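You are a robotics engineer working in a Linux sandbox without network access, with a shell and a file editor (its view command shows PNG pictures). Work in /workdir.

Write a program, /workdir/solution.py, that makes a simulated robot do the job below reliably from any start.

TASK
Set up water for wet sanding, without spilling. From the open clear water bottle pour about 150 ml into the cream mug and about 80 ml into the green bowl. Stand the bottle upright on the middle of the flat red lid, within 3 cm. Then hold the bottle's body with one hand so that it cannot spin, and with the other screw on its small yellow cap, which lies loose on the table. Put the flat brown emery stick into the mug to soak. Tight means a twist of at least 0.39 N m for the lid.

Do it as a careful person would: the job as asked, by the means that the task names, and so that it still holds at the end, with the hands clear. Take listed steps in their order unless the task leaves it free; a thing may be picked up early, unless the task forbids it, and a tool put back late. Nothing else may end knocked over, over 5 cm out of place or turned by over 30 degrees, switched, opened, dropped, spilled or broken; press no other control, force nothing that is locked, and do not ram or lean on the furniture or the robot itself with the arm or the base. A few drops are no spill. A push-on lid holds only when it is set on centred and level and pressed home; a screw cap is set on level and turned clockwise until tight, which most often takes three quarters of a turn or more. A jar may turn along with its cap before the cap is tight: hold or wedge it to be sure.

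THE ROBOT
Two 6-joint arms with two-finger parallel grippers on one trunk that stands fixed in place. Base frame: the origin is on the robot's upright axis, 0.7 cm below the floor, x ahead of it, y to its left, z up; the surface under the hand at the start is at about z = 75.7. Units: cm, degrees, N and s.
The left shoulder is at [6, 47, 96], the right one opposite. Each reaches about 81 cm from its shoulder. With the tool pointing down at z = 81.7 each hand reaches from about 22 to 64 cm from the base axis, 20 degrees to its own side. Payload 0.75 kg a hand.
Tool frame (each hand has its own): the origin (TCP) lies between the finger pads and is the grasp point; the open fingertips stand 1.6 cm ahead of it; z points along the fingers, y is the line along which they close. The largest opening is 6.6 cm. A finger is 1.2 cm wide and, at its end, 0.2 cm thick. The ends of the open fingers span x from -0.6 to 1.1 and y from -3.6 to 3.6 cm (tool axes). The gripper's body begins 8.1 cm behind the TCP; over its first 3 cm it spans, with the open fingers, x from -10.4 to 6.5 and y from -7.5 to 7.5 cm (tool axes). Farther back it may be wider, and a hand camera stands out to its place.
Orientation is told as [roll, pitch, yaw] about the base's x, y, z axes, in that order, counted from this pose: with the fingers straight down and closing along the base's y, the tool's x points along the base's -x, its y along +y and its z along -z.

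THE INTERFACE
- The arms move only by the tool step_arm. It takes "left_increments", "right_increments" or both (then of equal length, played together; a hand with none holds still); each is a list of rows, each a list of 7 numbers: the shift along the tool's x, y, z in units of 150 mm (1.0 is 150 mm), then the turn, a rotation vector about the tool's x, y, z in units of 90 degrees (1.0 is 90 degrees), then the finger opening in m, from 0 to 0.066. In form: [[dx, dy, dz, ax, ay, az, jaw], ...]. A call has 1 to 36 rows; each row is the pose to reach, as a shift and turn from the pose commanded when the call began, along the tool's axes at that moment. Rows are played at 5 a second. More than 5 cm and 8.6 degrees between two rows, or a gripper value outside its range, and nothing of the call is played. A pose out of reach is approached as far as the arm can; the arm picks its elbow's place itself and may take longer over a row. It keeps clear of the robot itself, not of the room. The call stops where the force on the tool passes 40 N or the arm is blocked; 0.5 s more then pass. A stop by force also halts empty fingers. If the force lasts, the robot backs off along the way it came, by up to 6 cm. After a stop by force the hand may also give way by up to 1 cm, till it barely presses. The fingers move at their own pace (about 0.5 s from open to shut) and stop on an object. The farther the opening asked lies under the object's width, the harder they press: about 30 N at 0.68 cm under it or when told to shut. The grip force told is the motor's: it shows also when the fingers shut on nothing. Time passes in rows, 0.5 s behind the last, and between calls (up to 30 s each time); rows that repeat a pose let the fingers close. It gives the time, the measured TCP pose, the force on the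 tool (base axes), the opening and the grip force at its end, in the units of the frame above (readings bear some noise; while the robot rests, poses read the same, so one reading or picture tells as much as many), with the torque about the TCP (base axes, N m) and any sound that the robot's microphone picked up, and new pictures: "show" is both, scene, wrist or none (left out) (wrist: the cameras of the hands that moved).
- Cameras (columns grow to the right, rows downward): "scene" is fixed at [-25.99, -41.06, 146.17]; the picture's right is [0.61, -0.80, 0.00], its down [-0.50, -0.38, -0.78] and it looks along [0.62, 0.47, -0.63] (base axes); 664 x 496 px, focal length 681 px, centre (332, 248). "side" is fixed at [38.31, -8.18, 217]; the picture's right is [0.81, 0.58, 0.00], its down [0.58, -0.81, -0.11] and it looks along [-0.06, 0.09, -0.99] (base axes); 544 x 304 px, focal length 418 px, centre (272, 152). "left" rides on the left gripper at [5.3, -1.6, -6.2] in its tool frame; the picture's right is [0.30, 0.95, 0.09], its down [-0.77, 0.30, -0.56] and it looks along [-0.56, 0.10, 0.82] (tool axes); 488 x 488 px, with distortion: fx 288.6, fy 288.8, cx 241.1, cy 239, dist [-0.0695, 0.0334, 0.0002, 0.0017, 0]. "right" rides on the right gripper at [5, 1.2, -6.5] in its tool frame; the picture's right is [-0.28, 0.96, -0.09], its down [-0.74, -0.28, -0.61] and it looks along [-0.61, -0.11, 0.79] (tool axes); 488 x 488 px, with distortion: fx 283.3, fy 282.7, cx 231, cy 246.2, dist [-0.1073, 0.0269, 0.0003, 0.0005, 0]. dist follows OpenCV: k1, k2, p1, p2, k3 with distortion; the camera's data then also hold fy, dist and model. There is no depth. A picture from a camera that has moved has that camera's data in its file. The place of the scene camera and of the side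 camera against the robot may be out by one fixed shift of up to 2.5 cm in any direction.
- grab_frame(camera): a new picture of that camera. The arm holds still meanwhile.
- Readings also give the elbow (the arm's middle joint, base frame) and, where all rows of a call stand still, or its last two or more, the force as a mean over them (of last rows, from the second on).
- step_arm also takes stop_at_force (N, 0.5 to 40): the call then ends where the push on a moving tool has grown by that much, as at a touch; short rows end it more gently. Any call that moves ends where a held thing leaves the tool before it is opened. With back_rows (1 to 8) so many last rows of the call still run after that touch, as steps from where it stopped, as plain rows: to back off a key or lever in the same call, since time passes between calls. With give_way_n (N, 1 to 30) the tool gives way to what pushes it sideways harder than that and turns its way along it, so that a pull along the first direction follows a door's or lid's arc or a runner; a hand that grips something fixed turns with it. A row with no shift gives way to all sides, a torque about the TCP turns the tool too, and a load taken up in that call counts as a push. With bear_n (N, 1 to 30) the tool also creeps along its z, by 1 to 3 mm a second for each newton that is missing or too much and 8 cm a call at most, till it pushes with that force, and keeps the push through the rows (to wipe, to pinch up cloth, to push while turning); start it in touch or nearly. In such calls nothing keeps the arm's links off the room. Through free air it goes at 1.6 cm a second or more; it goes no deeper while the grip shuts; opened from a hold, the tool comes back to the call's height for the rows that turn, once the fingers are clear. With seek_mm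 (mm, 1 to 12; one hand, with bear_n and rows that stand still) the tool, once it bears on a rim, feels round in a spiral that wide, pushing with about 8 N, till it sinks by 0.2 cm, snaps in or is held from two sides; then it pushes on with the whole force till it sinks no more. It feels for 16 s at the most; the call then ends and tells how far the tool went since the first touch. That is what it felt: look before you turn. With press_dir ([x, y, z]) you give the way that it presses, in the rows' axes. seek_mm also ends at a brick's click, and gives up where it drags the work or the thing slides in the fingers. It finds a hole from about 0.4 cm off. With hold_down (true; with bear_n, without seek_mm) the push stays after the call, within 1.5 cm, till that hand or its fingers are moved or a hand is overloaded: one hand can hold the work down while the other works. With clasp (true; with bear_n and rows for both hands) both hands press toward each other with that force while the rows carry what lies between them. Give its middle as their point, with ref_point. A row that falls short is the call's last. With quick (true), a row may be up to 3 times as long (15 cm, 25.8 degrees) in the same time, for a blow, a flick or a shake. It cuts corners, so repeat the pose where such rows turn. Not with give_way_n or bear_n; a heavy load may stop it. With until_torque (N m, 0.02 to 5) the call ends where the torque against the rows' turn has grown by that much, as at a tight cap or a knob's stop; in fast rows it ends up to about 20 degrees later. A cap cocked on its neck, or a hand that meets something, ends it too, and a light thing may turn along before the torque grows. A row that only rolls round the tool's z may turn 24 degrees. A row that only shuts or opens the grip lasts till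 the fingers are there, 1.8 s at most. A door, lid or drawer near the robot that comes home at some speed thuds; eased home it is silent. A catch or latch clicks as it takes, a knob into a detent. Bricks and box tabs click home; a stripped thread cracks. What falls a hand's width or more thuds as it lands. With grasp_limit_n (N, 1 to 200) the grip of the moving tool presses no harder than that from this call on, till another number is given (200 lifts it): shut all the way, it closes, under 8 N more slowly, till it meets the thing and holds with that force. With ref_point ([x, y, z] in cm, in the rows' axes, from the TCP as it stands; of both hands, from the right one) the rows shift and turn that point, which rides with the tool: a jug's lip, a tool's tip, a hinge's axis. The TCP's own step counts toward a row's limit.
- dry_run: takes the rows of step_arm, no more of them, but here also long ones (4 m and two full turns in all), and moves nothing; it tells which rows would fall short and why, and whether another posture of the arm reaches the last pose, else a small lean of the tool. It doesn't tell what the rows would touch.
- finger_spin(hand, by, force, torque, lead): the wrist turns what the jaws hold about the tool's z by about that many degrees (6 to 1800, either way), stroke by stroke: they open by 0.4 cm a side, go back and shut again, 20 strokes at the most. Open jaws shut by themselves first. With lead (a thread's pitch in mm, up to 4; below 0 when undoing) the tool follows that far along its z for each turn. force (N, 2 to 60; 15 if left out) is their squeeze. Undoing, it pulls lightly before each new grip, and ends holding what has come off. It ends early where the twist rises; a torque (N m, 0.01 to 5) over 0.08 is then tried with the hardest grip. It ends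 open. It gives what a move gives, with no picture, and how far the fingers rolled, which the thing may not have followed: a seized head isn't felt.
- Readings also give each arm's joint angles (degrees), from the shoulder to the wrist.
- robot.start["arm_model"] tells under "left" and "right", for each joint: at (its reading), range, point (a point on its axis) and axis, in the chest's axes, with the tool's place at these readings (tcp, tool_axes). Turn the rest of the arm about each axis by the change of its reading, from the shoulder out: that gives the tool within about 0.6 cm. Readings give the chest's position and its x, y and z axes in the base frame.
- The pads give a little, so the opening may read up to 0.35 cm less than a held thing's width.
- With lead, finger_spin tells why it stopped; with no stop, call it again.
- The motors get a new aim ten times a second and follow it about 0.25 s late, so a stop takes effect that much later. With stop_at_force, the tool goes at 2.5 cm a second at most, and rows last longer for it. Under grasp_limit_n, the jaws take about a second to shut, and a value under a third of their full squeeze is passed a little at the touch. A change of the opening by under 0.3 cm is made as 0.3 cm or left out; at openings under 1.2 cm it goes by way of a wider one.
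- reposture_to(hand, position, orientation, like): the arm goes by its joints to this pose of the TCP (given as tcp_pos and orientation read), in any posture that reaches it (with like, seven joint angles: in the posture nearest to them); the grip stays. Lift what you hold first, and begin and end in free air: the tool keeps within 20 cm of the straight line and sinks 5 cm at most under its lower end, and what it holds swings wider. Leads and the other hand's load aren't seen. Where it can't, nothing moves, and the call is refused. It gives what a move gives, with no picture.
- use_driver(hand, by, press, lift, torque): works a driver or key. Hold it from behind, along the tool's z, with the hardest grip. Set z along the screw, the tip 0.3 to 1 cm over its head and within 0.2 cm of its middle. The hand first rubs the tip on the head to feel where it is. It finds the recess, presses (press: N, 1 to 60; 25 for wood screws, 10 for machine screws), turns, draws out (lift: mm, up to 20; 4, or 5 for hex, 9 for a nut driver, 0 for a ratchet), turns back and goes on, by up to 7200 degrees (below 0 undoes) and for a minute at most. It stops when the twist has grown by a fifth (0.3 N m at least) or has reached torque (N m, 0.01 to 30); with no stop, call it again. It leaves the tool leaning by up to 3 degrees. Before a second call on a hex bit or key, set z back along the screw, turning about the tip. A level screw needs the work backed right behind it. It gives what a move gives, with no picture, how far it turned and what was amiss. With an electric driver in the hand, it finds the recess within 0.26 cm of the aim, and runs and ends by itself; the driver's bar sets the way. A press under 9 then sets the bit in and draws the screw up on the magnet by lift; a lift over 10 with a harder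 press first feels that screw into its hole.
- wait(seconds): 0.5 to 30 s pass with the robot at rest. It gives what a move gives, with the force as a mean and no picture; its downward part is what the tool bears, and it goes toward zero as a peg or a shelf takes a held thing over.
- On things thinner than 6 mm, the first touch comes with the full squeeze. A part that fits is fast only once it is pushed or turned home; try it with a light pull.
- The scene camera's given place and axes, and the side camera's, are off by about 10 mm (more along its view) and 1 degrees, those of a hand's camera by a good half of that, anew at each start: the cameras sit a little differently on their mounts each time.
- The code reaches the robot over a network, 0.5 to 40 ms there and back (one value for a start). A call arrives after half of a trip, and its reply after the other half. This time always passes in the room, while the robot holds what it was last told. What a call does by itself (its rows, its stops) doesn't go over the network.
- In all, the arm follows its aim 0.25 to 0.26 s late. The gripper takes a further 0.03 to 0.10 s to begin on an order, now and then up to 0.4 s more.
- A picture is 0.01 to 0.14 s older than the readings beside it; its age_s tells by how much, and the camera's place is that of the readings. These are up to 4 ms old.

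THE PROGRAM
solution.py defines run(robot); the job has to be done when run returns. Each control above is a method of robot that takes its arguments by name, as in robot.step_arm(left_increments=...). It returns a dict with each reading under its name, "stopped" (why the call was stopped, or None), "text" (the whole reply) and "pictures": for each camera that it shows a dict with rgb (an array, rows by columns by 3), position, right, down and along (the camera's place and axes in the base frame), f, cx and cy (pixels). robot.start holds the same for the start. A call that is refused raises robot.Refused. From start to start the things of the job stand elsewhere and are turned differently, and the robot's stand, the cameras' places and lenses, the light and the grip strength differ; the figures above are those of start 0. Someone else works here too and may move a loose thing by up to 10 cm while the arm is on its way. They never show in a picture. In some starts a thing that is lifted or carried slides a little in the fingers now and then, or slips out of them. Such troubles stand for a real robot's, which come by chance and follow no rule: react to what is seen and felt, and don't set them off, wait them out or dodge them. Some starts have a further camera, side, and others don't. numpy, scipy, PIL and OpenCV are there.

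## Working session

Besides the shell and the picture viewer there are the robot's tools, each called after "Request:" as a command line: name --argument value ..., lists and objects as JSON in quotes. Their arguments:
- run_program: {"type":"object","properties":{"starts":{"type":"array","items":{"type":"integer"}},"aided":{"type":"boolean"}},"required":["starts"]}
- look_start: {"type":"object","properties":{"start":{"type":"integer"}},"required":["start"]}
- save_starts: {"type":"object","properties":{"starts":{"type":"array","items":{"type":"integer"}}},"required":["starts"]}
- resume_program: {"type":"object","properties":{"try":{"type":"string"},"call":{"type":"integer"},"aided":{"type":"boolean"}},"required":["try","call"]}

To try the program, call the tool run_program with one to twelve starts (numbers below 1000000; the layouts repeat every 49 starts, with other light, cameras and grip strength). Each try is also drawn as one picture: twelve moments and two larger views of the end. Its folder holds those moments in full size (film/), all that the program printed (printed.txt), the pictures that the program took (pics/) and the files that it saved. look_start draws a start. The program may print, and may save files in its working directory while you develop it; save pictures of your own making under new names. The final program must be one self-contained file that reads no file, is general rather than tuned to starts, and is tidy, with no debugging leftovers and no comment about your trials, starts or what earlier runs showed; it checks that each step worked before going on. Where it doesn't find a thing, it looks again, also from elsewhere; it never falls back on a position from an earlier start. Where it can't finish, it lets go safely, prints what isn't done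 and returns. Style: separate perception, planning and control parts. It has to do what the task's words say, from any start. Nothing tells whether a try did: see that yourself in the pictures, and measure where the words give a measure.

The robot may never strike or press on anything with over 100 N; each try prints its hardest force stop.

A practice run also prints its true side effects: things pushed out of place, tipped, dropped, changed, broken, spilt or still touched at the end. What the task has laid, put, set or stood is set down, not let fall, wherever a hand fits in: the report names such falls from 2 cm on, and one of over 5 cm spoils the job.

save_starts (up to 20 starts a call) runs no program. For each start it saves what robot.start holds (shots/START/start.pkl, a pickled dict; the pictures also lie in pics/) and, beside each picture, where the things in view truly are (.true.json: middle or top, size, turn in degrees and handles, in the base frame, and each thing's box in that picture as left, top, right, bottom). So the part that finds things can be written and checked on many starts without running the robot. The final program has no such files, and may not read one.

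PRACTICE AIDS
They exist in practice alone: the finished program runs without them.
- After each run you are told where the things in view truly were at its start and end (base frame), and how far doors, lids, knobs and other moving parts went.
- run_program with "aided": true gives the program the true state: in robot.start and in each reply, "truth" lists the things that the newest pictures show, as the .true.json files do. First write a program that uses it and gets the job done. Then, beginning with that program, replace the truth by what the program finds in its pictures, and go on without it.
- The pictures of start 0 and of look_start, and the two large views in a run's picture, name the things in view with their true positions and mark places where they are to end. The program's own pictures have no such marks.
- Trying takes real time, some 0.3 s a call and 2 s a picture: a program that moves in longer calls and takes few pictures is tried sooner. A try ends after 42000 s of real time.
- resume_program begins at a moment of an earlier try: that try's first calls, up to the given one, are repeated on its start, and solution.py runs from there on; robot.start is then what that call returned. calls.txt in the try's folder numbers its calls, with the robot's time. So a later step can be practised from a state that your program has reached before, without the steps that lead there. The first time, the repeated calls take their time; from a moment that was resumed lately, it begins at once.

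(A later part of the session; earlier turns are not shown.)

```bash
cd /workdir; cat src/20_pictures* src/25_water*
```

```text
# ---------------------------------------------------------------- perception: single pictures

FINGER_EDGES = np.array([[[1.535, 1.731, -2.0], [0.787, 0.216, 1.6]],
                         [[0.45, 0.0, 1.646], [-0.45, 0.0, 1.646]],
                         [[-0.228, 0.0, 1.6], [-1.501, 0.345, -2.0]]])
FINGER_CORNERS = np.array([[0.8, 0.22, 1.65], [0.8, 0, 1.65], [-0.6, 0, 1.65],
                           [-2.6, 0.6, -5], [-2.6, 3, -4], [1.6, 1.9, -2.4]])

# Each tint is 1 on its thing and 0 around it; r, g and b are logarithms, counted from the cloth's colour.
TINTS = {
    "red": lambda r, g, b: ramp(r - g, 0, 0.8) * ramp(g - b, 0.5, 0.3),
    "green": lambda r, g, b: ramp(g - np.maximum(r, b - 0.05), 0, 0.3),
    "yellow": lambda r, g, b: ramp(g - b, 0, 0.8) * ramp(r - g, -0.25, -0.1),
    "pale yellow": lambda r, g, b: ramp(g - b, 0, 0.4) * ramp(r - g, -0.25, -0.1),
    "cream": lambda r, g, b: ramp(g - b, 0, 0.15),
    "shaded cream": lambda r, g, b: ramp(g - b, 0, 0.12) * (0.6 + 1.2 * ramp(g, 0.3, -0.9)),
    "tan": lambda r, g, b: ramp(r - b, 0.1, 0.45) * ramp(g - b, 0.05, 0.25),
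    "brown": lambda r, g, b: 2 * ramp(b + 2 * (b - g), -0.2, -2),
    "print": lambda r, g, b: ramp(g - np.minimum(r, b), 0.05, 0.3),
    "black": lambda r, g, b: ramp(g, 0, -1.6),
}


class Picture:
    """A picture with its lens and the best known pose of its camera."""

    def __init__(self, source, data, readings, cloth=None):
        self.source, self.rgb = source, np.ascontiguousarray(data["rgb"], np.uint8)
        self.size = np.array(self.rgb.shape[1::-1])
        self.focal = np.array([data["f"], data.get("fy", data["f"])])
        self.centre = np.array([data["cx"], data["cy"]])
        self.distortion = np.array(data.get("dist", np.zeros(5)), float)
        axes = np.array([data["right"], data["down"], data["along"]]).T
        self.frame = pose(data["position"], Rotation.from_matrix(axes).as_matrix())
        self.hidden = np.zeros(self.rgb.shape[:2], np.uint8)
        self.joints = read_joints(readings, source) if source in MIRROR else np.zeros(6)
        self.jaw = readings.get(source + "_opening")
        self.cloth = self.bright_colour()
        if cloth is not None:
            self.cloth = cloth * self.cloth.mean() / cloth.mean()
        self.tints = {}

    def bright_colour(self):
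        pixels = self.rgb[::2, ::2].reshape(-1, 3)
        dimmest = pixels.min(axis=1)
        bright = pixels[dimmest >= np.percentile(dimmest, 75)]
        unclipped = bright[bright.max(axis=1) < 250]
        return np.median(unclipped if len(unclipped) > 800 else bright, axis=0) + 1

    def logarithms(self):
        smooth = cv2.GaussianBlur(self.rgb.astype(np.float32), (0, 0), 0.7)
        return np.moveaxis(np.log(smooth / np.float32(self.cloth) + 0.08), 2, 0)

    def tint(self, colour):
        if colour not in self.tints:
            self.tints[colour] = TINTS[colour](*self.logarithms())
        return self.tints[colour]

    def project(self, points):
        """Pixels of points; those far outside the view are kept just off the picture."""
        local = (points - self.frame[:3, 3]) @ self.frame[:3, :3]
        depth = np.maximum(local[..., 2], norm(local[..., :2], axis=-1) / 1.9 + 1e-6)
        x, y = local[..., 0] / depth, local[..., 1] / depth
        k1, k2, p1, p2, k3 = self.distortion
        r = x * x + y * y
        gain = 1 + r * (k1 + r * (k2 + r * k3))
        bent = [x * gain + 2 * p1 * x * y + p2 * (r + 2 * x * x), y * gain + 2 * p2 * x * y + p1 * (r + 2 * y * y)]
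        return np.stack(bent, axis=-1) * self.focal + self.centre

    def on_plane(self, pixels, height):
        """Where the rays of the pixels meet a level plane; very far off if they do not."""
        lens = np.array([[self.focal[0], 0, self.centre[0]], [0, self.focal[1], self.centre[1]], [0, 0, 1]])
        flat = cv2.undistortPoints(np.asarray(pixels, float).reshape(-1, 1, 2), lens, self.distortion)[:, 0]
        rays = np.c_[flat, np.ones(len(flat))] @ self.frame[:3, :3].T
        length = (height - self.frame[2, 3]) / (rays[:, 2:] + 1e-9)
        return self.frame[:3, 3] + rays * np.where(length > 0, length, 1e4)

    def scale(self, point):
        """Pixels per centimetre at a point."""
        return self.focal[0] / norm(point - self.frame[:3, 3])

    def pixels_for(self, length, frame):
        return int(np.clip(length * self.scale(frame[:3, 3]), 4, 36))

    def shows(self, pixels):
        inside = ((pixels >= 3) & (pixels < self.size - 3)).all(axis=-1)
        column, row = np.moveaxis(np.clip(pixels, 0, self.size - 1).astype(int), -1, 0)
        return inside & (self.hidden[row, column] == 0)

    def hide(self, points, border=4):
        corners = cv2.convexHull(self.project(points).astype(np.int32))
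        cv2.fillConvexPoly(self.hidden, corners, 1)
        cv2.polylines(self.hidden, [corners], True, 1, 2 * border)


def read_joints(readings, side):
    return np.delete(np.array(readings[side + "_joint angles"], float), 2)


def read_tool(readings, side):
    axes = Rotation.from_euler("xyz", readings[side + "_orientation"], degrees=True).as_matrix()
    return pose(readings[side + "_tcp_pos"], axes @ TOOL_DOWN)


def sample(image, pixels):
    column, row = np.moveaxis(pixels.astype(np.float32), -1, 0)
    return cv2.remap(image, column, row, cv2.INTER_LINEAR, borderMode=cv2.BORDER_REPLICATE).astype(float)


def slopes(image, pixels, normals, reach, blur):
    """How fast an image changes on short lines through the pixels, scaled to the height of a step."""
    steps = np.arange(-reach - 2, reach + 2.1, 0.5)
    values = sample(image, pixels[:, None] + steps[:, None] * normals[:, None])
    return steps[4:-4], ndimage.gaussian_filter1d(values, 2 * blur, axis=1, order=1)[:, 4:-4] * 5 * blur


def peaks(steps, values):
    k = np.clip(values.argmax(axis=1), 1, len(steps) - 2)
    before, top, after = (values[np.arange(len(k)), k + i] for i in (-1, 0, 1))
    part = (before - after) / (2 * np.minimum(before - 2 * top + after, -1e-9))
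    return steps[k] + np.clip(part, -1, 1) * (steps[1] - steps[0]), top


def silhouette(picture, frame, body, count):
    """Points on the outline of a convex body, and the outward directions there in the picture."""
    pixels = picture.project(carry(frame, body))
    first = cv2.convexHull(pixels.astype(np.float32), returnPoints=False)[:, 0]
    second = np.roll(first, -1)
    sides = pixels[second] - pixels[first]
    lengths = norm(sides, axis=1) + 1e-9
    ends = np.cumsum(lengths)
    along = (np.arange(count) + 0.5) / count * ends[-1]
    k = np.searchsorted(ends, along)
    part = ((ends[k] - along) / lengths[k])[:, None]
    return body[first[k]] * part + body[second[k]] * (1 - part), sides[k, ::-1] * [1, -1] / lengths[k, None]


class Shape:
    """The convex part of a thing that is traced in pictures, with its origin `lift` over the thing's foot.

    Of a hollow thing only the near side is traced, and its `mouth` if it has one.
    """

    def __init__(self, colour, layers, long=False, hollow=False, mouth=None, seed=None, handle=None):
        points = np.vstack(layers)
        self.lift = (points[:, 2].min() + points[:, 2].max()) / 2
        self.points, self.mouth, self.handle = (
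            None if part is None else np.array(part) - self.lift * EZ for part in (points, mouth, handle))
        self.colour, self.seed, self.long, self.hollow = colour, seed or colour, long, hollow
        self.spread = np.array([5, 5, 1, 2, 2, 20 if long else 0.01])

    def outline(self, picture, frame):
        points, normals = silhouette(picture, frame, self.points, 48)
        if self.hollow:
            toward = unit(carry(inv(frame), picture.frame[:3, 3]) - points)
            near = (unit(points * [1, 1, 0]) * toward).sum(axis=1) > -0.25
            points, normals = points[near], normals[near]
        if self.mouth is None:
            return points, normals
        return map(np.vstack, zip((points, normals), silhouette(picture, frame, self.mouth, 40)))


class Fingers:
    """The edges of the fingers, in the tool's frame, as their own hand's camera sees them."""

    colour, long, spread = "black", False, np.array([0.5, 0.5, 0.5, 0.7, 0.7, 0.7])

    def __init__(self, jaw):
        points = np.vstack([np.linspace(a, b, n + 2)[1:-1] for (a, b), n in zip(FINGER_EDGES, (20, 8, 20))])
        ways = np.repeat(FINGER_EDGES[:, 1] - FINGER_EDGES[:, 0], (20, 8, 20), axis=0)
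        points = points + EY * jaw / 2
        self.points, self.ways = np.vstack([points, points * [1, -1, 1]]), np.vstack([ways, ways * [-1, 1, -1]])

    def outline(self, picture, frame):
        here, there = picture.project(carry(frame, np.stack([self.points, self.points + self.ways * 1e-3])))
        return self.points, unit(there - here)[:, ::-1] * [-1, 1]


SHAPES = {
    "lid": Shape("red", [rounded_box(8.45, 2.3, 0.3, 0.1), rounded_box(8.5, 4.8, 3.1, 1.0),
                         rounded_box(8.47, 4.87, 3.0, 2.5)], long=True),
    "bowl": Shape("green", [circle(3.65, 0.3), circle(6.18, 3.7), circle(6.18, 4.15)]),
    "mug": Shape("shaded cream", [circle(3.8, 0.2), circle(3.9, 9.4)], hollow=True, mouth=circle(3.55, 9.4),
                 seed="cream", handle=[[4.8, 0, 8.0], [6.0, 0, 7.9], [7.0, 0, 6.7], [7.1, 0, 5.4], [6.4, 0, 3.9]]),
    "cap": Shape("yellow", [circle(1.5, 0.05), circle(1.5, 1.15), circle(1.38, 1.3)]),
    "bottle": Shape("pale yellow", [circle(1.6, 19.65), circle(1.6, 20.05)], hollow=True),
    "stick": Shape("brown", [rounded_box(8.0, 0.88, 0.02, z) for z in (0.0, 0.9)], long=True, seed="tan",
                   handle=[[x, 0, 0.9] for x in range(2, 8)]),
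}
CAPPED_BOTTLE = Shape("yellow", [circle(1.6, 19.65), circle(1.5, CAP_SEAT + 1.15), circle(1.38, CAP_SEAT + 1.3)],
                      hollow=True)


class Sighting:
    """A shape fitted to the edges of one picture, starting from a guess of its pose."""

    def __init__(self, picture, shape, guess, reach):
        self.picture, self.shape, self.frame = picture, shape, guess
        self.fit = self.cover = 0.0
        self.slide(reach)
        anchor = self.frame
        for step in [step for step in (20, 12, 8, 5) if step < 0.8 * reach] + [4, 3, 2, 2]:
            if not self.refine(step, anchor):
                self.fit = self.cover = 0.0
                break
        self.in_camera = inv(picture.frame) @ self.frame

    @property
    def place(self):
        """The pose in the base frame, by what is now known of the camera."""
        return self.picture.frame @ self.in_camera

    @property
    def good(self):
        return self.fit > 0.45 and self.cover > 0.3

    def distance(self, point):
        """How far off a point lies; the line of sight, which one picture tells poorly, counts less."""
        middle = self.in_camera[:3, 3]
        offset = carry(inv(self.picture.frame), point) - middle
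        return norm(offset - 0.6 * (offset @ unit(middle)) * unit(middle))

    def edges(self, reach):
        points, normals = self.shape.outline(self.picture, self.frame)
        pixels = self.picture.project(carry(self.frame, points))
        steps, rises = slopes(self.picture.tint(self.shape.colour), pixels, normals, reach, 1.2)
        return points, normals, pixels, steps, -rises

    def slide(self, reach):
        """Shift the guess across the view to where its outline meets the most edges."""
        _, normals, pixels, steps, drops = self.edges(reach)
        drops = ndimage.maximum_filter1d(np.clip(drops, 0, 0.6), 1 + int(reach) // 3, axis=1)
        grid = np.arange(-int(reach), int(reach) + 1)
        shifts = np.stack(np.meshgrid(grid, grid), axis=-1).reshape(-1, 2)
        shifts = shifts[norm(shifts, axis=1) <= reach]
        k = np.clip(np.round((shifts @ normals.T - steps[0]) * 2).astype(int), 0, len(steps) - 1)
        votes = (drops[np.arange(len(drops)), k] * self.picture.shows(pixels + shifts[:, None])).sum(axis=1)
        best = shifts[np.argmax(votes * (1 - 0.15 * norm(shifts, axis=1) / reach))]
        camera = self.picture.frame
        depth = (self.frame[:3, 3] - camera[:3, 3]) @ camera[:3, 2]
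        self.frame = shifted(self.frame, camera[:3, :2] @ (best / self.picture.focal) * depth)

    def refine(self, reach, anchor):
        points, normals, pixels, steps, drops = self.edges(reach)
        offsets, strength = peaks(steps, drops * (1 - 0.3 * (steps / reach) ** 2))
        found = pixels + offsets[:, None] * normals
        steps, changes = slopes(self.picture.rgb, found, normals, 2, 0.6)
        found = found + peaks(steps, norm(changes, axis=2))[0][:, None] * normals
        shown = self.picture.shows(found)
        valid = shown & (strength > 0.15)
        if valid.sum() < 8:
            return False
        for _ in range(2):
            nudged = self.frame @ small_pose(np.vstack([np.zeros(6), np.eye(6) * 1e-3]))
            gaps = ((self.picture.project(carry(nudged, points)) - found) * normals).sum(axis=-1)
            weights = np.sqrt(valid / (1 + (gaps[0] / (0.25 * reach)) ** 2))
            self.equations = np.c_[(gaps[1:] - gaps[0]).T * 1e3, gaps[0]] * weights[:, None]
            prior = np.c_[np.eye(6), small_vector(inv(anchor) @ self.frame)] * (reach / self.shape.spread)[:, None]
            both = np.vstack([self.equations, prior])
            change = -np.linalg.lstsq(both[:, :6], both[:, 6], rcond=None)[0]
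            self.frame = self.frame @ small_pose(change)
            self.equations[:, 6] += self.equations[:, :6] @ change
        matched = (valid & (np.abs(gaps[0]) < 0.8 + 0.025 * self.picture.scale(self.frame[:3, 3]))).sum()
        self.fit, self.cover = matched / shown.sum(), matched / len(points)
        return True

    def constraint(self, floor):
        """Six linear equations in the shape's offset from this fit, which trust it no further than `floor`."""
        rows = np.linalg.qr(self.equations, mode="r")[:6]
        blur = rows[:, :6] * floor
        return np.linalg.solve(np.linalg.cholesky(np.eye(6) + blur @ blur.T), rows)


def blobs(picture, shape, height, level):
    """Middle, long direction and relative size of each patch of the shape's colour, laid out at its height."""
    mask = ((picture.tint(shape.seed) > level) & (picture.hidden == 0)).astype(np.uint8)
    mask = cv2.morphologyEx(mask, cv2.MORPH_CLOSE, np.ones((3, 3), np.uint8))
    for contour in cv2.findContours(mask, cv2.RETR_LIST, cv2.CHAIN_APPROX_SIMPLE)[0]:
        hull = cv2.convexHull(contour)
        moments = cv2.moments(hull)
        if moments["m00"] < 20 or cv2.contourArea(contour, True) > 0:
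            continue
        middle = picture.on_plane([moments["m10"] / moments["m00"], moments["m01"] / moments["m00"]], height)[0]
        if middle[0] > 12 and np.hypot(middle[0], max(abs(middle[1]) - 45, 0)) < 90:
            rim = picture.on_plane(hull[:, 0], height)[:, :2]
            _, (length, width), yaw = cv2.minAreaRect(rim.astype(np.float32))
            frame = pose(middle, turn(EZ, (yaw if length > width else yaw + 90) if shape.long else 0.0))
            whole = cv2.convexHull(picture.project(carry(frame, shape.points)).astype(np.float32))
            yield frame, moments["m00"] / max(cv2.contourArea(whole), 1)


def search(picture, name, height, around, within):
    """Sightings at every place around a point where the picture may show the thing."""
    shape, guesses = SHAPES[name], []
    for level in (0.6, 0.25) if shape.hollow else (0.55,):
        for frame, size in blobs(picture, shape, height + shape.lift, level):
            if (0.15 if name == "stick" else 0.3) < size < 3 and norm(frame[:2, 3] - around[:2]) < within:
                for along in (-4, 0, 4) if name == "stick" else (0,):
                    guess = frame @ pose(EX * along)
                    if all(norm(guess[:3] - other[:3]) > 0.7 for other in guesses):
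                        guesses.append(guess)
    found = [Sighting(picture, shape, guess, picture.pixels_for(2, guess)) for guess in guesses[:30]]
    return [sighting for sighting in found if sighting.good]


def arc(radius, height, half_angle, count):
    return turn(EZ, np.linspace(-half_angle, half_angle, count)) @ [-radius, 0, height]


# Points on the label's two green borders and on the neck ring, then points just beside them.
BOTTLE_MARKS = np.vstack([arc(2.9, 6.15, 55, 14), arc(2.9, 11.55, 55, 22), arc(1.6, 19.85, 95, 14),
                          arc(2.9, 5.95, 55, 14), arc(2.9, 11.33, 55, 22), arc(1.95, 19.85, 95, 14)])


def bottle_in_hand(picture, expected):
    """The frame of the bottle, which may have slid or tipped between the fingers, and how clearly it shows."""
    def frames(changes):
        return expected @ pose(10 * EZ) @ small_pose(changes) @ pose(-10 * EZ)

    def votes(changes):
        pixels = picture.project(carry(frames(changes), BOTTLE_MARKS))
        on, beside = np.split(np.where(picture.shows(pixels), sample(picture.tint("print"), pixels), np.nan), 2, axis=1)
        return np.nan_to_num(on - beside).mean(axis=1) - changes**2 @ [0.04, 0.1, 0.002, 0.002, 0.0004, 0]

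    changes = np.column_stack(combinations(np.arange(-1.2, 1.3, 0.3), 0, np.arange(-4, 3, 0.12), 0, np.arange(-12, 13, 1.5), 0))
    nudges = np.column_stack(combinations(*[[-1, 0, 1]] * 5, 0)) * [0.2, 0.1, 0.1, 1, 1, 0]
    for size in (1, 1, 0.6, 0.6, 0.3, 0.3, 0.15, 0):
        changes = changes[votes(changes).argmax()] + size * nudges
    return frames(changes[0]), votes(changes[:1])[0]


def seen_in_hand(picture, name, expected):
    """The frame at the foot of a held thing as its hand's camera shows it, or None."""
    if name == "bottle":
        frame, clearness = bottle_in_hand(picture, expected)
        return frame if clearness > 0.2 else None
    shape = SHAPES[name]
    sighting = Sighting(picture, shape, expected @ pose(shape.lift * EZ), 24)
    picture.hide(carry(sighting.frame, shape.points), 3)
    return sighting.frame @ pose(-shape.lift * EZ) if sighting.good else None


def shows_cap(picture, bottle):
    """Whether the top of the bottle's neck is yellow all over."""
    pixels = picture.project(carry(bottle, circle(0.7, CAP_SEAT + 1.3)))
    return sample(picture.tint("yellow"), pixels[None]).mean() > 0.6


def shows_stick(pictures, mug):
    """Whether some spot over the mug has the colour of bare wood in all the pictures."""
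    spots = mug + np.column_stack(combinations(*[np.arange(-6, 6.1, 0.2)] * 2, 12.5))
    return np.min([sample(p.tint("tan"), p.project(spots)[None]) for p in pictures], axis=0).max() > 0.3


# ---------------------------------------------------------------- perception: water in a vessel

BOTTLE_OUTLINE = np.vstack([circle(2.9, 0), circle(2.9, 13), circle(1.6, 20), circle(1.3, BOTTLE_HEIGHT)])


def volume_below(vessel, level):
    heights, radii = INSIDES[vessel].T
    slices = np.linspace(heights[0], max(level, heights[0]), 50)
    return np.pi * np.mean(np.interp(slices, heights, radii) ** 2) * (slices[-1] - slices[0])


class Gauge:
    """Reads a vessel's content from a camera at rest: the water's grey climbs the far wall.

    `first` is a picture from before, when the vessel held `content`.
    """

    def __init__(self, vessel, foot, first, content):
        self.vessel, self.content, self.cloth = vessel, content, first.cloth
        self.frame = pose(foot + SHAPES[vessel].lift * EZ)
        (floor, _), (top, mouth) = INSIDES[vessel][[0, -1]]
        eye, self.heights = first.frame[:3, 3] - foot, np.arange(floor - 0.4, top - 0.3, 0.03)
        wall = np.array([arc(np.interp(h, *INSIDES[vessel].T), h, 60, 40) for h in self.heights])
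        wall = wall @ turn(EZ, -heading(eye))
        in_mouth = wall + (eye - wall) * (top - wall[..., 2:]) / (eye[2] - wall[..., 2:])
        self.pixels = first.project(foot + wall)
        self.seen = (norm(in_mouth[..., :2], axis=-1) < mouth - 0.2) & first.shows(self.pixels)
        self.before = self.colours(first)

    def colours(self, picture):
        smooth = cv2.GaussianBlur(picture.rgb.astype(np.float32), (0, 0), 0.8)
        return np.log(sample(smooth, self.pixels) / self.cloth + 0.04) @ WALL_COLOURS[self.vessel]

    def shows_vessel(self, picture):
        sighting = Sighting(picture, SHAPES[self.vessel], self.frame, picture.pixels_for(1.2, self.frame))
        return sighting.cover > 0.25 and sighting.distance(self.frame[:3, 3]) < 1.0

    def read(self, picture):
        seen = self.seen & picture.shows(self.pixels)
        blur = 1.5 / np.median(norm(np.diff(self.pixels, axis=0), axis=-1))
        rises = ndimage.gaussian_filter1d(self.colours(picture) - self.before, blur, axis=0, order=1) * 3.5 * blur
        edges = np.ma.median(np.ma.masked_array(rises, ~seen), axis=1).filled(0)
        edges = edges * ramp(seen.sum(axis=1), 6, 14)
        level = self.heights[edges.argmax()] if edges.max() > 0.055 else 0
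        return max(self.content, volume_below(self.vessel, level))


def trend(readings):
    """The content and its growth from picture to picture, with the waves evened out."""
    recent = [content for content in readings[-5:] if content > 0]
    if len(recent) < 2:
        return readings[-1], 0.0
    flow = np.clip(np.polyfit(range(len(recent)), recent, 1)[0], 0, 12)
    return np.mean(recent) + flow * (len(recent) - 1) / 2, flow
```

```bash
cd /workdir; cat src/50_room* src/60_moves*
```

```text
# ---------------------------------------------------------------- planning: postures and routes

OPEN = 6.6
PARKED = np.array([10.0, -35.0, 115.0, 0.0, 70.0, 0.0])

# Balls (x, y, z, radius) that cover the hand, in the tool's frame, and what it carries, in that thing's frame.
FINGER_BALLS = np.array([[0, 0.2, 1.0, 0.55], [0, 0.45, -0.3, 1.0], [0, 0.9, -2.3, 1.7], [0, 1.3, -5.6, 2.8]])
HAND_BALLS = np.array([[0, 5.6, -9.3, 2.6], [0, -5.6, -9.3, 2.6], [0, 0, -11.6, 3.6], [0, 0, -15.5, 3.4],
                       [0, 0, -20, 3.6], [-4.5, 0, -12.5, 2.6], [-8, 0, -11, 3.2], [5.2, 0, -7.3, 2.6]])
NO_BALLS = np.zeros((0, 4))
LOAD_BALLS = {"bottle": np.array([[0, 0, 2.8, 3.5], [0, 0, 8, 3.3], [0, 0, 13, 3.3], [0, 0, 17, 2.0]]),
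              "stick": np.array([[x, 0, 0.5, 0.9] for x in np.linspace(-7.2, 7.2, 7)])}

Plan = namedtuple("Plan", "cost side index tools joints", defaults=(np.inf, None, None, None, None))


def cheapest(plans):
    return min([Plan(), *plans], key=lambda plan: plan.cost)


class Limb:
    """An arm's shape and state. `grip` is the tool's pose in the frame of the thing held, which is `load`."""

    def __init__(self, side, world):
        self.side, self.world, self.kinematics = side, world, world.kinematics[side]
        self.joints, self.opening = PARKED, OPEN
        self.hold(None, None)

    def hold(self, name, grip):
        self.load, self.grip, self.cargo = name, grip, NO_BALLS
        if name in LOAD_BALLS:
            self.cargo = np.c_[carry(inv(grip), LOAD_BALLS[name][:, :3]), LOAD_BALLS[name][:, 3]]
        return self

    def supposing(self, **state):
        limb = copy.copy(self)
        vars(limb).update(state)
        return limb

    @property
    def tool(self):
        return self.world.tool(self.side, self.joints)

    @property
    def held(self):
        """The frame at the foot of the thing held."""
        return self.tool @ inv(self.grip)

    @property
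    def bend(self):
        return 1 if self.joints[4] > 0 else -1

    def solve(self, tools, bend):
        offsets, base, slack = self.world.arm_errors(self.side)
        return self.kinematics.inverse(inv(base) @ tools @ inv(slack), bend) - offsets

    def balls(self, joints):
        """Centres and radii of the balls that cover the arm, and the tool's pose."""
        offsets, base, slack = self.world.arm_errors(self.side)
        elbow, wrist, tool = self.kinematics.links(joints + offsets)
        tool = base @ tool @ slack
        finger = FINGER_BALLS + [0, self.opening / 2, 0, 0]
        hand = np.vstack([finger, finger * [1, -1, 1, 1], HAND_BALLS, self.cargo])
        links = [elbow + (end - elbow) * part for end, parts in
                 ((wrist, (0.2, 0.4, 0.6, 0.8)), (self.kinematics.shoulder, (0, 0.22, 0.44))) for part in parts]
        centres = np.concatenate([carry(tool, hand[:, :3]), np.stack(links, axis=-2)], axis=-2)
        return centres, np.r_[hand[:, 3], [3.8] * 4, [4.5] * 3], tool

    def strain(self, joints):
        """How awkward postures are: near a joint's limit, stretched out or folded up."""
        margin, elbow = self.kinematics.margin(joints), joints[..., 2]
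        cost = 2 * ramp(margin, 15, 3) + 9 * ramp(elbow, 75, 25) ** 2 + 2 * ramp(elbow, 145, 165)
        return np.where((margin > 3) & (elbow > 25), cost, np.inf)


class Room:
    """What an arm has to keep clear of: table, bench, things, clutter and, if given, the other arm."""

    def __init__(self, world, ignore=(), other=None):
        self.world = world
        self.blocks = [(world.stand(name), *BLOCKS[name]) for name in world.places if name not in ignore]
        if "bottle" in set(world.places) - set(ignore):
            self.blocks += [(world.stand("bottle"), 0, 0, radius, height) for radius, height in BOTTLE_TOP]
        if "mug" in world.handles:
            self.blocks.append((world.stand("mug") @ pose(EX * 5.8), 1.2, 0, 0.9, 8.6))
        self.blocks += [(pose(), BENCH_EDGE, 61, 0, BENCH_TOP), (pose(EX * -20), 0, 0, 8, 200)]
        self.blocks += [(pose(arm.shoulder), 0, 0, 7, 3) for arm in world.kinematics.values()]
        for sign in (1, -1):
            unseen = max([64] + [sign * world.foot(name)[1] + 28 for name in world.places])
            self.blocks.append((pose(sign * (unseen + 50) * EY), 200, 50, 0, 200))
        centres, radii, _ = other.balls(other.joints) if other else np.zeros((3, 0))
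        self.other = list(zip(centres.reshape(-1, 3), itertools.cycle(radii)))

    def gaps(self, points):
        """Distance from points to what stands on the table or beside it."""
        gaps = np.full(points.shape[:-1], np.inf)
        for stand, *footprint, height in self.blocks:
            level, over = footprint_gap(points, stand, *footprint), points[..., 2] - stand[2, 3] - height
            gaps = np.minimum(gaps, np.hypot(np.maximum(level, 0), np.maximum(over, 0)))
        for centre, radius in self.other:
            gaps = np.minimum(gaps, norm(points - centre, axis=-1) - radius - 1.5)
        return gaps - self.world.margin

    def clutter_gaps(self, points):
        gaps, cells = np.full(points.shape[:-1], np.inf), np.moveaxis(points[..., :2] - GRID[0, 0], -1, 0)
        for distances, height in self.world.clutter or ():
            level = ndimage.map_coordinates(distances, cells, order=1, cval=99.0)
            gaps = np.minimum(gaps, np.hypot(level, np.maximum(points[..., 2] - self.world.table_height - height, 0)))
        return gaps

    def rate(self, limb, joints):
        """For each posture: the least clearance, a cost for being close to things, and the tool's pose."""
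        centres, radii, tool = limb.balls(joints)
        floor = self.world.table_height + (0 if self.world.clutter else BOTTLE_HEIGHT + 3)
        gaps = np.minimum(self.gaps(centres), centres[..., 2] - floor) - radii
        crowding = np.exp(-np.maximum(np.minimum(gaps, self.clutter_gaps(centres) - radii + 0.5), 0)).sum(axis=-1)
        return gaps.min(axis=-1), crowding, tool


def choose(limb, room, tools, costs=0.0):
    """The best of many short paths of the tool (paths by poses), which have costs of their own.

    With the open bottle the wrist can neither flip nor unwind, so it keeps to one range of postures.
    """
    bends = [-1] if limb.load == "bottle" else [-1, 1]
    joints = np.concatenate([limb.solve(tools, bend) for bend in bends])
    costs = np.tile(np.broadcast_to(costs, len(tools)), len(bends))
    if limb.load == "bottle":
        costs = np.where(np.abs(joints[:, 0, 3] + joints[:, 0, 5]) < 150, costs, np.inf)
    swing = np.abs(np.diff(joints, axis=1)).max(axis=(1, 2), initial=0)
    awkward = limb.strain(joints) + 3 * ramp(np.abs(joints[..., 4]), 28, 5) ** 2
    costs = costs + awkward.max(axis=1) + (swing / 60) ** 4 + np.abs(joints[:, 0] - limb.joints).max(axis=1) / 300
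    order = [i for i in np.argsort(costs) if costs[i] < 40]
    best = Plan()
    for first in range(0, len(order), 100):
        some = order[first:first + 100]
        if costs[some[0]] > best.cost:
            break
        clearance, crowding, _ = room.rate(limb, joints[some])
        totals = np.where(clearance.min(axis=1) > 0, costs[some] + 2 * crowding.max(axis=1), np.inf)
        i = some[totals.argmin()]
        best = cheapest([best, Plan(totals.min(), limb.side, i % len(tools), tools[i % len(tools)], joints[i])])
    return best


def waypoints(limb, goal, scattered):
    """Postures that a route may pass: above its ends, drawn back from them, and some scattered around those."""
    ends, nodes = np.array([limb.joints, goal]), []
    tools = limb.world.tool(limb.side, ends)
    if limb.load == "bottle":
        tools = [pose(tool[:3, 3], turn_onto((tool @ inv(limb.grip))[:3, 2], EZ) @ tool[:3, :3]) for tool in tools]
    between = np.concatenate([tools[:1], straight(*tools, 15, 50)])
    for bend in set(np.sign(ends[:, 4])):
        nodes += list(limb.solve(shifted(between[:, None], np.outer([4, 10, 18], EZ)), bend).reshape(-1, 6))
    for end, wrist in itertools.product(ends, ends[:, 3:]):
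        nodes += [np.r_[end[0], drawn, wrist] for drawn in (end[1:3] + [-25, 15], (-35, 115), (-15, 140))]
    nodes = np.array(nodes)[limb.kinematics.margin(np.array(nodes)) > 2]
    dice = np.random.default_rng(scattered)
    around = np.vstack([dice.choice(ends, scattered), dice.choice(nodes, scattered)])
    around = around + dice.normal(size=around.shape) * [8, 10, 14, 25, 20, 25]
    return np.vstack([ends, nodes, around[limb.kinematics.margin(around) > 2]])


def route(limb, room, goal):
    """Corners of a clear way through joint space, on which the bottle tips no further than at its ends."""
    ends = np.array([limb.joints, goal])

    def rate(joints):
        clearance, crowding, tool = room.rate(limb, joints)
        lean = 1 - (tool @ inv(limb.grip))[:, 2, 2] if limb.load == "bottle" else 0 * crowding
        return clearance, crowding, lean

    def tolls(joints, margin):
        clearance, crowding, lean = rate(joints)
        from_ends = np.abs(joints[:, None] - ends)[..., :3].max(axis=2)
        needed = np.minimum((end_clearance - 0.3 + 0.05 * margin * from_ends).min(axis=1), margin)
        return np.where((clearance < needed) | (lean > max(0.2, *end_lean + 0.02)), np.inf, 15 * crowding + 8 * lean)

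    end_clearance, _, end_lean = rate(ends)
    for scattered, margin in ((0, 1.8), (25, 1.4), (60, 0.7)):
        nodes = waypoints(limb, goal, scattered)
        corners = shortest_way(nodes[tolls(nodes, margin) < np.inf], partial(tolls, margin=margin))
        if corners is not None:
            return corners
    raise Failed(f"no clear way for the {limb.side} arm")


def shortest_way(nodes, tolls):
    """The cheapest way from the first posture to the second; a piece's tolls are reckoned once it looks good."""
    lengths = np.abs((nodes[:, None] - nodes) * [1, 1, 1, 0.5, 0.5, 0.4]).max(axis=2)
    costs, checked = lengths + 8.0, set()
    while len(checked) < 1500:
        total, after = dijkstra(costs, indices=1, return_predecessors=True)
        if np.isinf(total[0]):
            break
        way = [0]
        while way[-1] != 1:
            way.append(after[way[-1]])
        edges = {tuple(sorted(edge)) for edge in zip(way, way[1:])} - checked
        if not edges:
            return nodes[way]
        checked |= edges
        for a, b in edges:
            joints = np.linspace(nodes[a], nodes[b], int(lengths[a, b] / 1.5) + 2)
            costs[a, b] = costs[b, a] = costs[a, b] + tolls(joints).sum()
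    return None

# ---------------------------------------------------------------- planning: grasps, views and the moves of each step

def pinch(along, pitch, roll):
    """A grip by the fingertips, whose lowest corner stays just over the table."""
    axes = tool_axes(180, pitch, roll)
    height = 0.05 + 0.55 * np.sin(np.radians(pitch)) + 0.7 * abs(np.cos(np.radians(pitch)))
    return pose([along, 0, height] - 1.1 * axes[:, 2], axes)


GRIPS = {"bottle": [pose(10 * EZ, tool_axes(0, pitch)) for pitch in (15, 24)],
         "cap": [pinch(0, pitch, 180) for pitch in (45, 56, 70, 90, 110, 128)],
         "stick": [pinch(*choice) for choice in itertools.product((5.5, 3), (42, 55, 72, 90, 108, 128), (0, 180))]}
STEADYING_GRIPS = [pose(10.6 * EZ, tool_axes(0, pitch)) for pitch in (0, 7, 14, 20)]
SCREWING_GRIP = shifted(pinch(0, 90, 180), 0.1 * EZ)
STROKE = 60
WIDTHS = {"bottle": 5.8, "cap": 2.9, "stick": 1.7}
OPENINGS = {"bottle": OPEN, "cap": 4.6, "stick": 3.6}
YAWS = np.arange(0, 360, 10)

# The lip's way as the bottle tips: tilt, distance short of the vessel's middle, height over the table.
LIP_WAYS = {"mug": np.array([[52, 3.5, 18.4], [64, 1.2, 14.2], [72, 0.5, 12.0], [82, 0.5, 11.4], [95, 0.5, 11.5]]),
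            "bowl": np.array([[58, 4.0, 16.6], [70, 2.5, 12.2], [80, 1.0, 8.2], [88, 1.0, 7.6], [101, 1.0, 7.4]])}


def way_to_grip(name, grip):
    """Three poses of the tool in the thing's frame: to look from, to go in from, and the grip itself.

    The open fingers barely span the bottle, so they come down over its shoulder, which centres it.
    """
    if name == "bottle":
        return shifted(grip, [[-6, 0, 17 - grip[2, 3]], [0, 0, 17 - grip[2, 3]], [0, 0, 0]])
    return grip @ pose(np.outer([-9, -3, 0], EZ))


def plan_approach(limb, name, grips, stands, costs=0.0):
    """How the hand gets to a thing, or away from it, with the best of some stands and grips (costs: stands by grips)."""
    yaws = np.zeros(1) if SHAPES[name].long else YAWS
    ways = spun(EZ, yaws)[:, None] @ np.array([way_to_grip(name, grip) for grip in grips])[:, None]
    tools = np.array(stands)[:, None, None, None] @ ways
    costs = np.broadcast_to(np.asarray(costs)[..., None], tools.shape[:3]).ravel()
    bare = limb.supposing(opening=OPENINGS[name], cargo=NO_BALLS)
    return choose(bare, Room(limb.world, [name]), tools.reshape(-1, 3, 4, 4), costs)


def after_grasp(limb, name, grip, joints):
    return limb.supposing(joints=joints, opening=WIDTHS[name]).hold(name, grip)


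def plan_grasp(limb, name, use):
    """The approach that best serves a use of the thing; the plan's index tells its grip."""
    plans = []
    for index, grip in enumerate(GRIPS[name]):
        plan = plan_approach(limb.supposing(load=name), name, [grip], [limb.world.stand(name)])
        if plan.side:
            cost = plan.cost + use(after_grasp(limb, name, grip, plan.joints[0])).cost
            plans.append(plan._replace(cost=cost, index=index))
    return cheapest(plans)


def use_costs(limb, name, use):
    """What a use of a thing would cost this arm in each of the grips."""
    return np.array([use(after_grasp(limb, name, grip, PARKED * [1, 1, 1, 1, -1, 1])).cost for grip in GRIPS[name]])


def free_stands(world, name):
    """Stands on bare cloth for a thing, as near to both shoulders as can be."""
    room = Room(world, [name])
    yaws = np.arange(0, 360, 30) if SHAPES[name].long else np.zeros(1)
    stands = pose(world.free_spots[:, None], turn(EZ, yaws))
    length = BLOCKS[name][0] * np.outer(np.linspace(-1, 1, 9), EX)
    points = carry(stands, length)
    gaps = np.minimum(room.gaps(points), room.clutter_gaps(points)).min(axis=2) - sum(BLOCKS[name][1:3])
    reach = np.max([norm(world.free_spots - arm.shoulder, axis=1) for arm in world.kinematics.values()], axis=0)
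    chosen = []
    for i in np.argsort(reach - 2 * np.minimum(gaps.max(axis=1), 4)):
        if gaps[i].max() > 2 and all(norm(world.free_spots[i] - world.free_spots[k]) > 3.5 for k in chosen):
            chosen.append(i)
    return stands[chosen[:24]][gaps[chosen[:24]] > 2]


def relay(takers, name, use, stands):
    """A use for whoever has the thing: to set it on a stand from which a taker can pick it up for the real use."""
    later = [use_costs(taker, name, use) for taker in takers]
    costs = [[min(plan_approach(taker.supposing(load=name), name, GRIPS[name], [stand], cost).cost
                  for taker, cost in zip(takers, later))] for stand in stands]
    return lambda limb: plan_approach(limb, name, [limb.grip], stands, costs) if costs else Plan()


def plan_taking(limbs, name, use):
    """The grasp that serves a use, or else one from which the thing can be set down and gripped anew."""
    plan = cheapest(plan_grasp(limb, name, use) for limb in limbs)
    if plan.side:
        return plan
    passing = relay(limbs, name, use, free_stands(limbs[0].world, name))
    return cheapest(plan_grasp(limb, name, passing) for limb in limbs)


def plan_view(limb, target, distances, elevations, other=None, subject=None, unlike=(), facing=None):
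    """A posture in which the hand camera sees a point: unlike some earlier postures, or facing against an azimuth."""
    world = limb.world
    distance, azimuth, elevation, roll = combinations(distances, YAWS[::2], elevations, YAWS[::4])
    axes = tool_axes(azimuth, elevation, roll)
    aim = [0.55 * MIRROR[limb.side], -0.55, 1] if limb.load == "bottle" else [0, -0.3, 1]
    eyes = pose(target - axes[..., 2] * distance[:, None], axes)
    tools = eyes @ inv(world.mount(limb.side) @ pose(axes=turn_onto(EZ, aim)))
    sight = np.linspace(eyes[:, :3, 3], target + EZ, 14, axis=1)[:, 1:]
    carried = [arm.load for arm in (limb, other) if arm]
    costs = 15 * ramp(Room(world, carried + [subject], other).gaps(sight).min(axis=1), 2.5, 0) * bool(subject)
    costs = costs + 0.15 * (distance - distances[0]) + 0.1 * np.abs(elevation - elevations[0])
    if facing is not None:
        aside = np.abs((azimuth - facing) % 360 - 180)
        costs = costs + np.interp(aside, (40, 90, 120), (0, 4, 40)) + 6 * ramp(elevation, 52, 39)
    for joints in unlike:
        apart = small_vector(inv(world.tool(limb.side, joints)) @ tools)
        costs = costs + 6 * np.exp(-norm(apart[:, :3], axis=1) / 15) + 6 * np.exp(-norm(apart[:, 3:], axis=1) / 50)
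    if limb.load == "bottle":
        costs = np.where((tools @ inv(limb.grip))[:, 2, 2] > 0.55, costs, np.inf)
    return choose(limb, Room(world, carried, other), tools[:, None], costs)


def tipped_bottle(world, vessel, toward, spin, tilts):
    """Frames of the bottle as it tips toward an azimuth over a vessel; `spin` turns it about its own axis."""
    way = LIP_WAYS[vessel]
    short, height = (np.interp(tilts, way[:, 0], way[:, k]) for k in (1, 2))
    lips = pose(np.stack([-short, 0 * short, height], axis=-1), turn(EY, tilts))
    return (pose(world.foot(vessel), turn(EZ, toward)) @ lips
            @ pose([-LIP_RADIUS, 0, -BOTTLE_HEIGHT], turn(EZ, spin)))


POUR_CHOICES = combinations(YAWS, [spin for spin in range(-110, 111, 10) if abs(spin) > 20])


def plan_watching(limb, vessel, toward, pourer=None):
    """A view into a vessel from before or beside the bottle, past the other arm in all its pouring postures."""
    mouth = limb.world.foot(vessel) + BLOCKS[vessel][3] * EZ
    elevations = (56, 62, 50, 44, 39) if vessel == "mug" else (56, 50, 44, 37, 30)
    return plan_view(limb, mouth, (22, 26, 31, 37, 44, 52, 62, 73, 85), elevations, pourer, vessel, facing=toward)


def pouring(limbs, vessel):
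    """The use of the bottle for pouring, in a direction that lets the other hand watch."""
    toward, spin = POUR_CHOICES
    costs = {}
    for watcher in limbs:
        watcher = watcher.supposing(world=watcher.world.supposing("bottle", 0, 0)).hold(None, None)
        views = [min(plan_watching(watcher, vessel, azimuth).cost, 80) for azimuth in YAWS[::2]]
        costs[OTHER[watcher.side]] = np.interp(toward, YAWS[::2], views, period=360) / 2 + 2 * ramp(abs(spin), 80, 30)

    def plan_pour(limb):
        bottles = tipped_bottle(limb.world, vessel, toward[:, None], spin[:, None], LIP_WAYS[vessel][:, 0])
        return choose(limb, Room(limb.world, ["bottle"]), bottles @ limb.grip, costs[limb.side])

    return plan_pour


def bottle_stand(world):
    """The bottle goes on the lid's middle, a little toward an arm that would barely reach its cap or its body."""
    lid = world.stand("lid")
    near, far = sorted((carry(inv(lid), arm.shoulder) * [1, 1, 0] for arm in world.kinematics.values()), key=norm)
    toward = unit(near) * ramp(norm(near), 49, 54) + unit(far) * ramp(norm(far), 73, 78)
    return lid @ pose(toward * [2.1, 0.5, 0] + LID_HEIGHT * EZ)


def plan_standing(limb):
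    return plan_approach(limb, "bottle", [limb.grip], [bottle_stand(limb.world)])


def plan_capping(limb, other=None):
    """The hand looks at the neck from beside it, leaning back to spare its reach, and ends level on it.

    Its camera centres the cap best from straight above. If the other hand holds the bottle, a stroke of screwing follows.
    """
    neck = limb.world.foot("bottle") + CAP_SEAT * EZ
    back = unit((limb.kinematics.shoulder - neck) * [1, 1, 0])
    way = pose(neck + np.outer([3.4, 2, 0], EZ), turn(np.cross(EZ, back), np.array([9, 2, 0])))
    tools = way @ spun(EZ, YAWS)[:, None] @ shifted(limb.grip, np.outer([4, 0, 0], EX))
    if other:
        tools = np.concatenate([tools, tools[:, 2:] @ spun(EZ, np.array([0.5, 1.1]) * STROKE)], axis=1)
    slant = angle_between((limb.grip @ limb.world.mount(limb.side))[:3, 3], EZ)
    room = Room(limb.world, ["cap", "bottle"], other)
    return choose(limb.supposing(opening=OPENINGS["cap"]), room, tools, (slant / 25) ** 2)


def plan_screwing(limb, holder):
    return plan_capping(limb.supposing(grip=SCREWING_GRIP), holder)


def plan_steadying(limb, other):
    """How one hand holds the standing bottle, counting what it costs the other to turn the cap."""
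    plans = [plan_approach(limb, "bottle", [grip], [limb.world.stand("bottle")]) for grip in STEADYING_GRIPS]
    return cheapest(plan._replace(cost=plan.cost + plan_screwing(other, limb.supposing(joints=plan.joints[2])).cost)
                    for plan in plans if plan.side)


def plan_offering(limb):
    """The bottle is held out toward the other arm."""
    shoulder = limb.world.kinematics[OTHER[limb.side]].shoulder
    stands = [pose(shoulder + [ahead, -34 * MIRROR[limb.side], up]) for ahead in (24, 29) for up in (-15, -11)]
    return plan_approach(limb, "bottle", [limb.grip], stands)


def plan_soaking(limb):
    """The stick goes into the mug with its abrasive end first, leaning nearly as it will rest; the hand draws back."""
    yaw, lean = combinations(YAWS, [-26, -20, -14, 14, 20, 26])
    ends = np.array([[0.3, 0, 13.0], [0.6, 0, 7.0], [1.8, 0, 1.5]]) * np.c_[np.sign(lean), lean * 0, lean**0][:, None]
    sticks = pose(ends, turn(EY, -90 - lean)[:, None]) @ pose([8, 0, -0.5])
    tools = pose(limb.world.foot("mug"), turn(EZ, yaw))[:, None] @ sticks @ limb.grip
    tools = np.concatenate([tools, tools[:, 2:] @ pose(-4 * EZ)], axis=1)
    bare = limb.supposing(opening=OPENINGS["stick"], cargo=NO_BALLS)
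    return choose(bare, Room(limb.world, ["stick"]), tools, 0.15 * abs(abs(lean) - 23))
```

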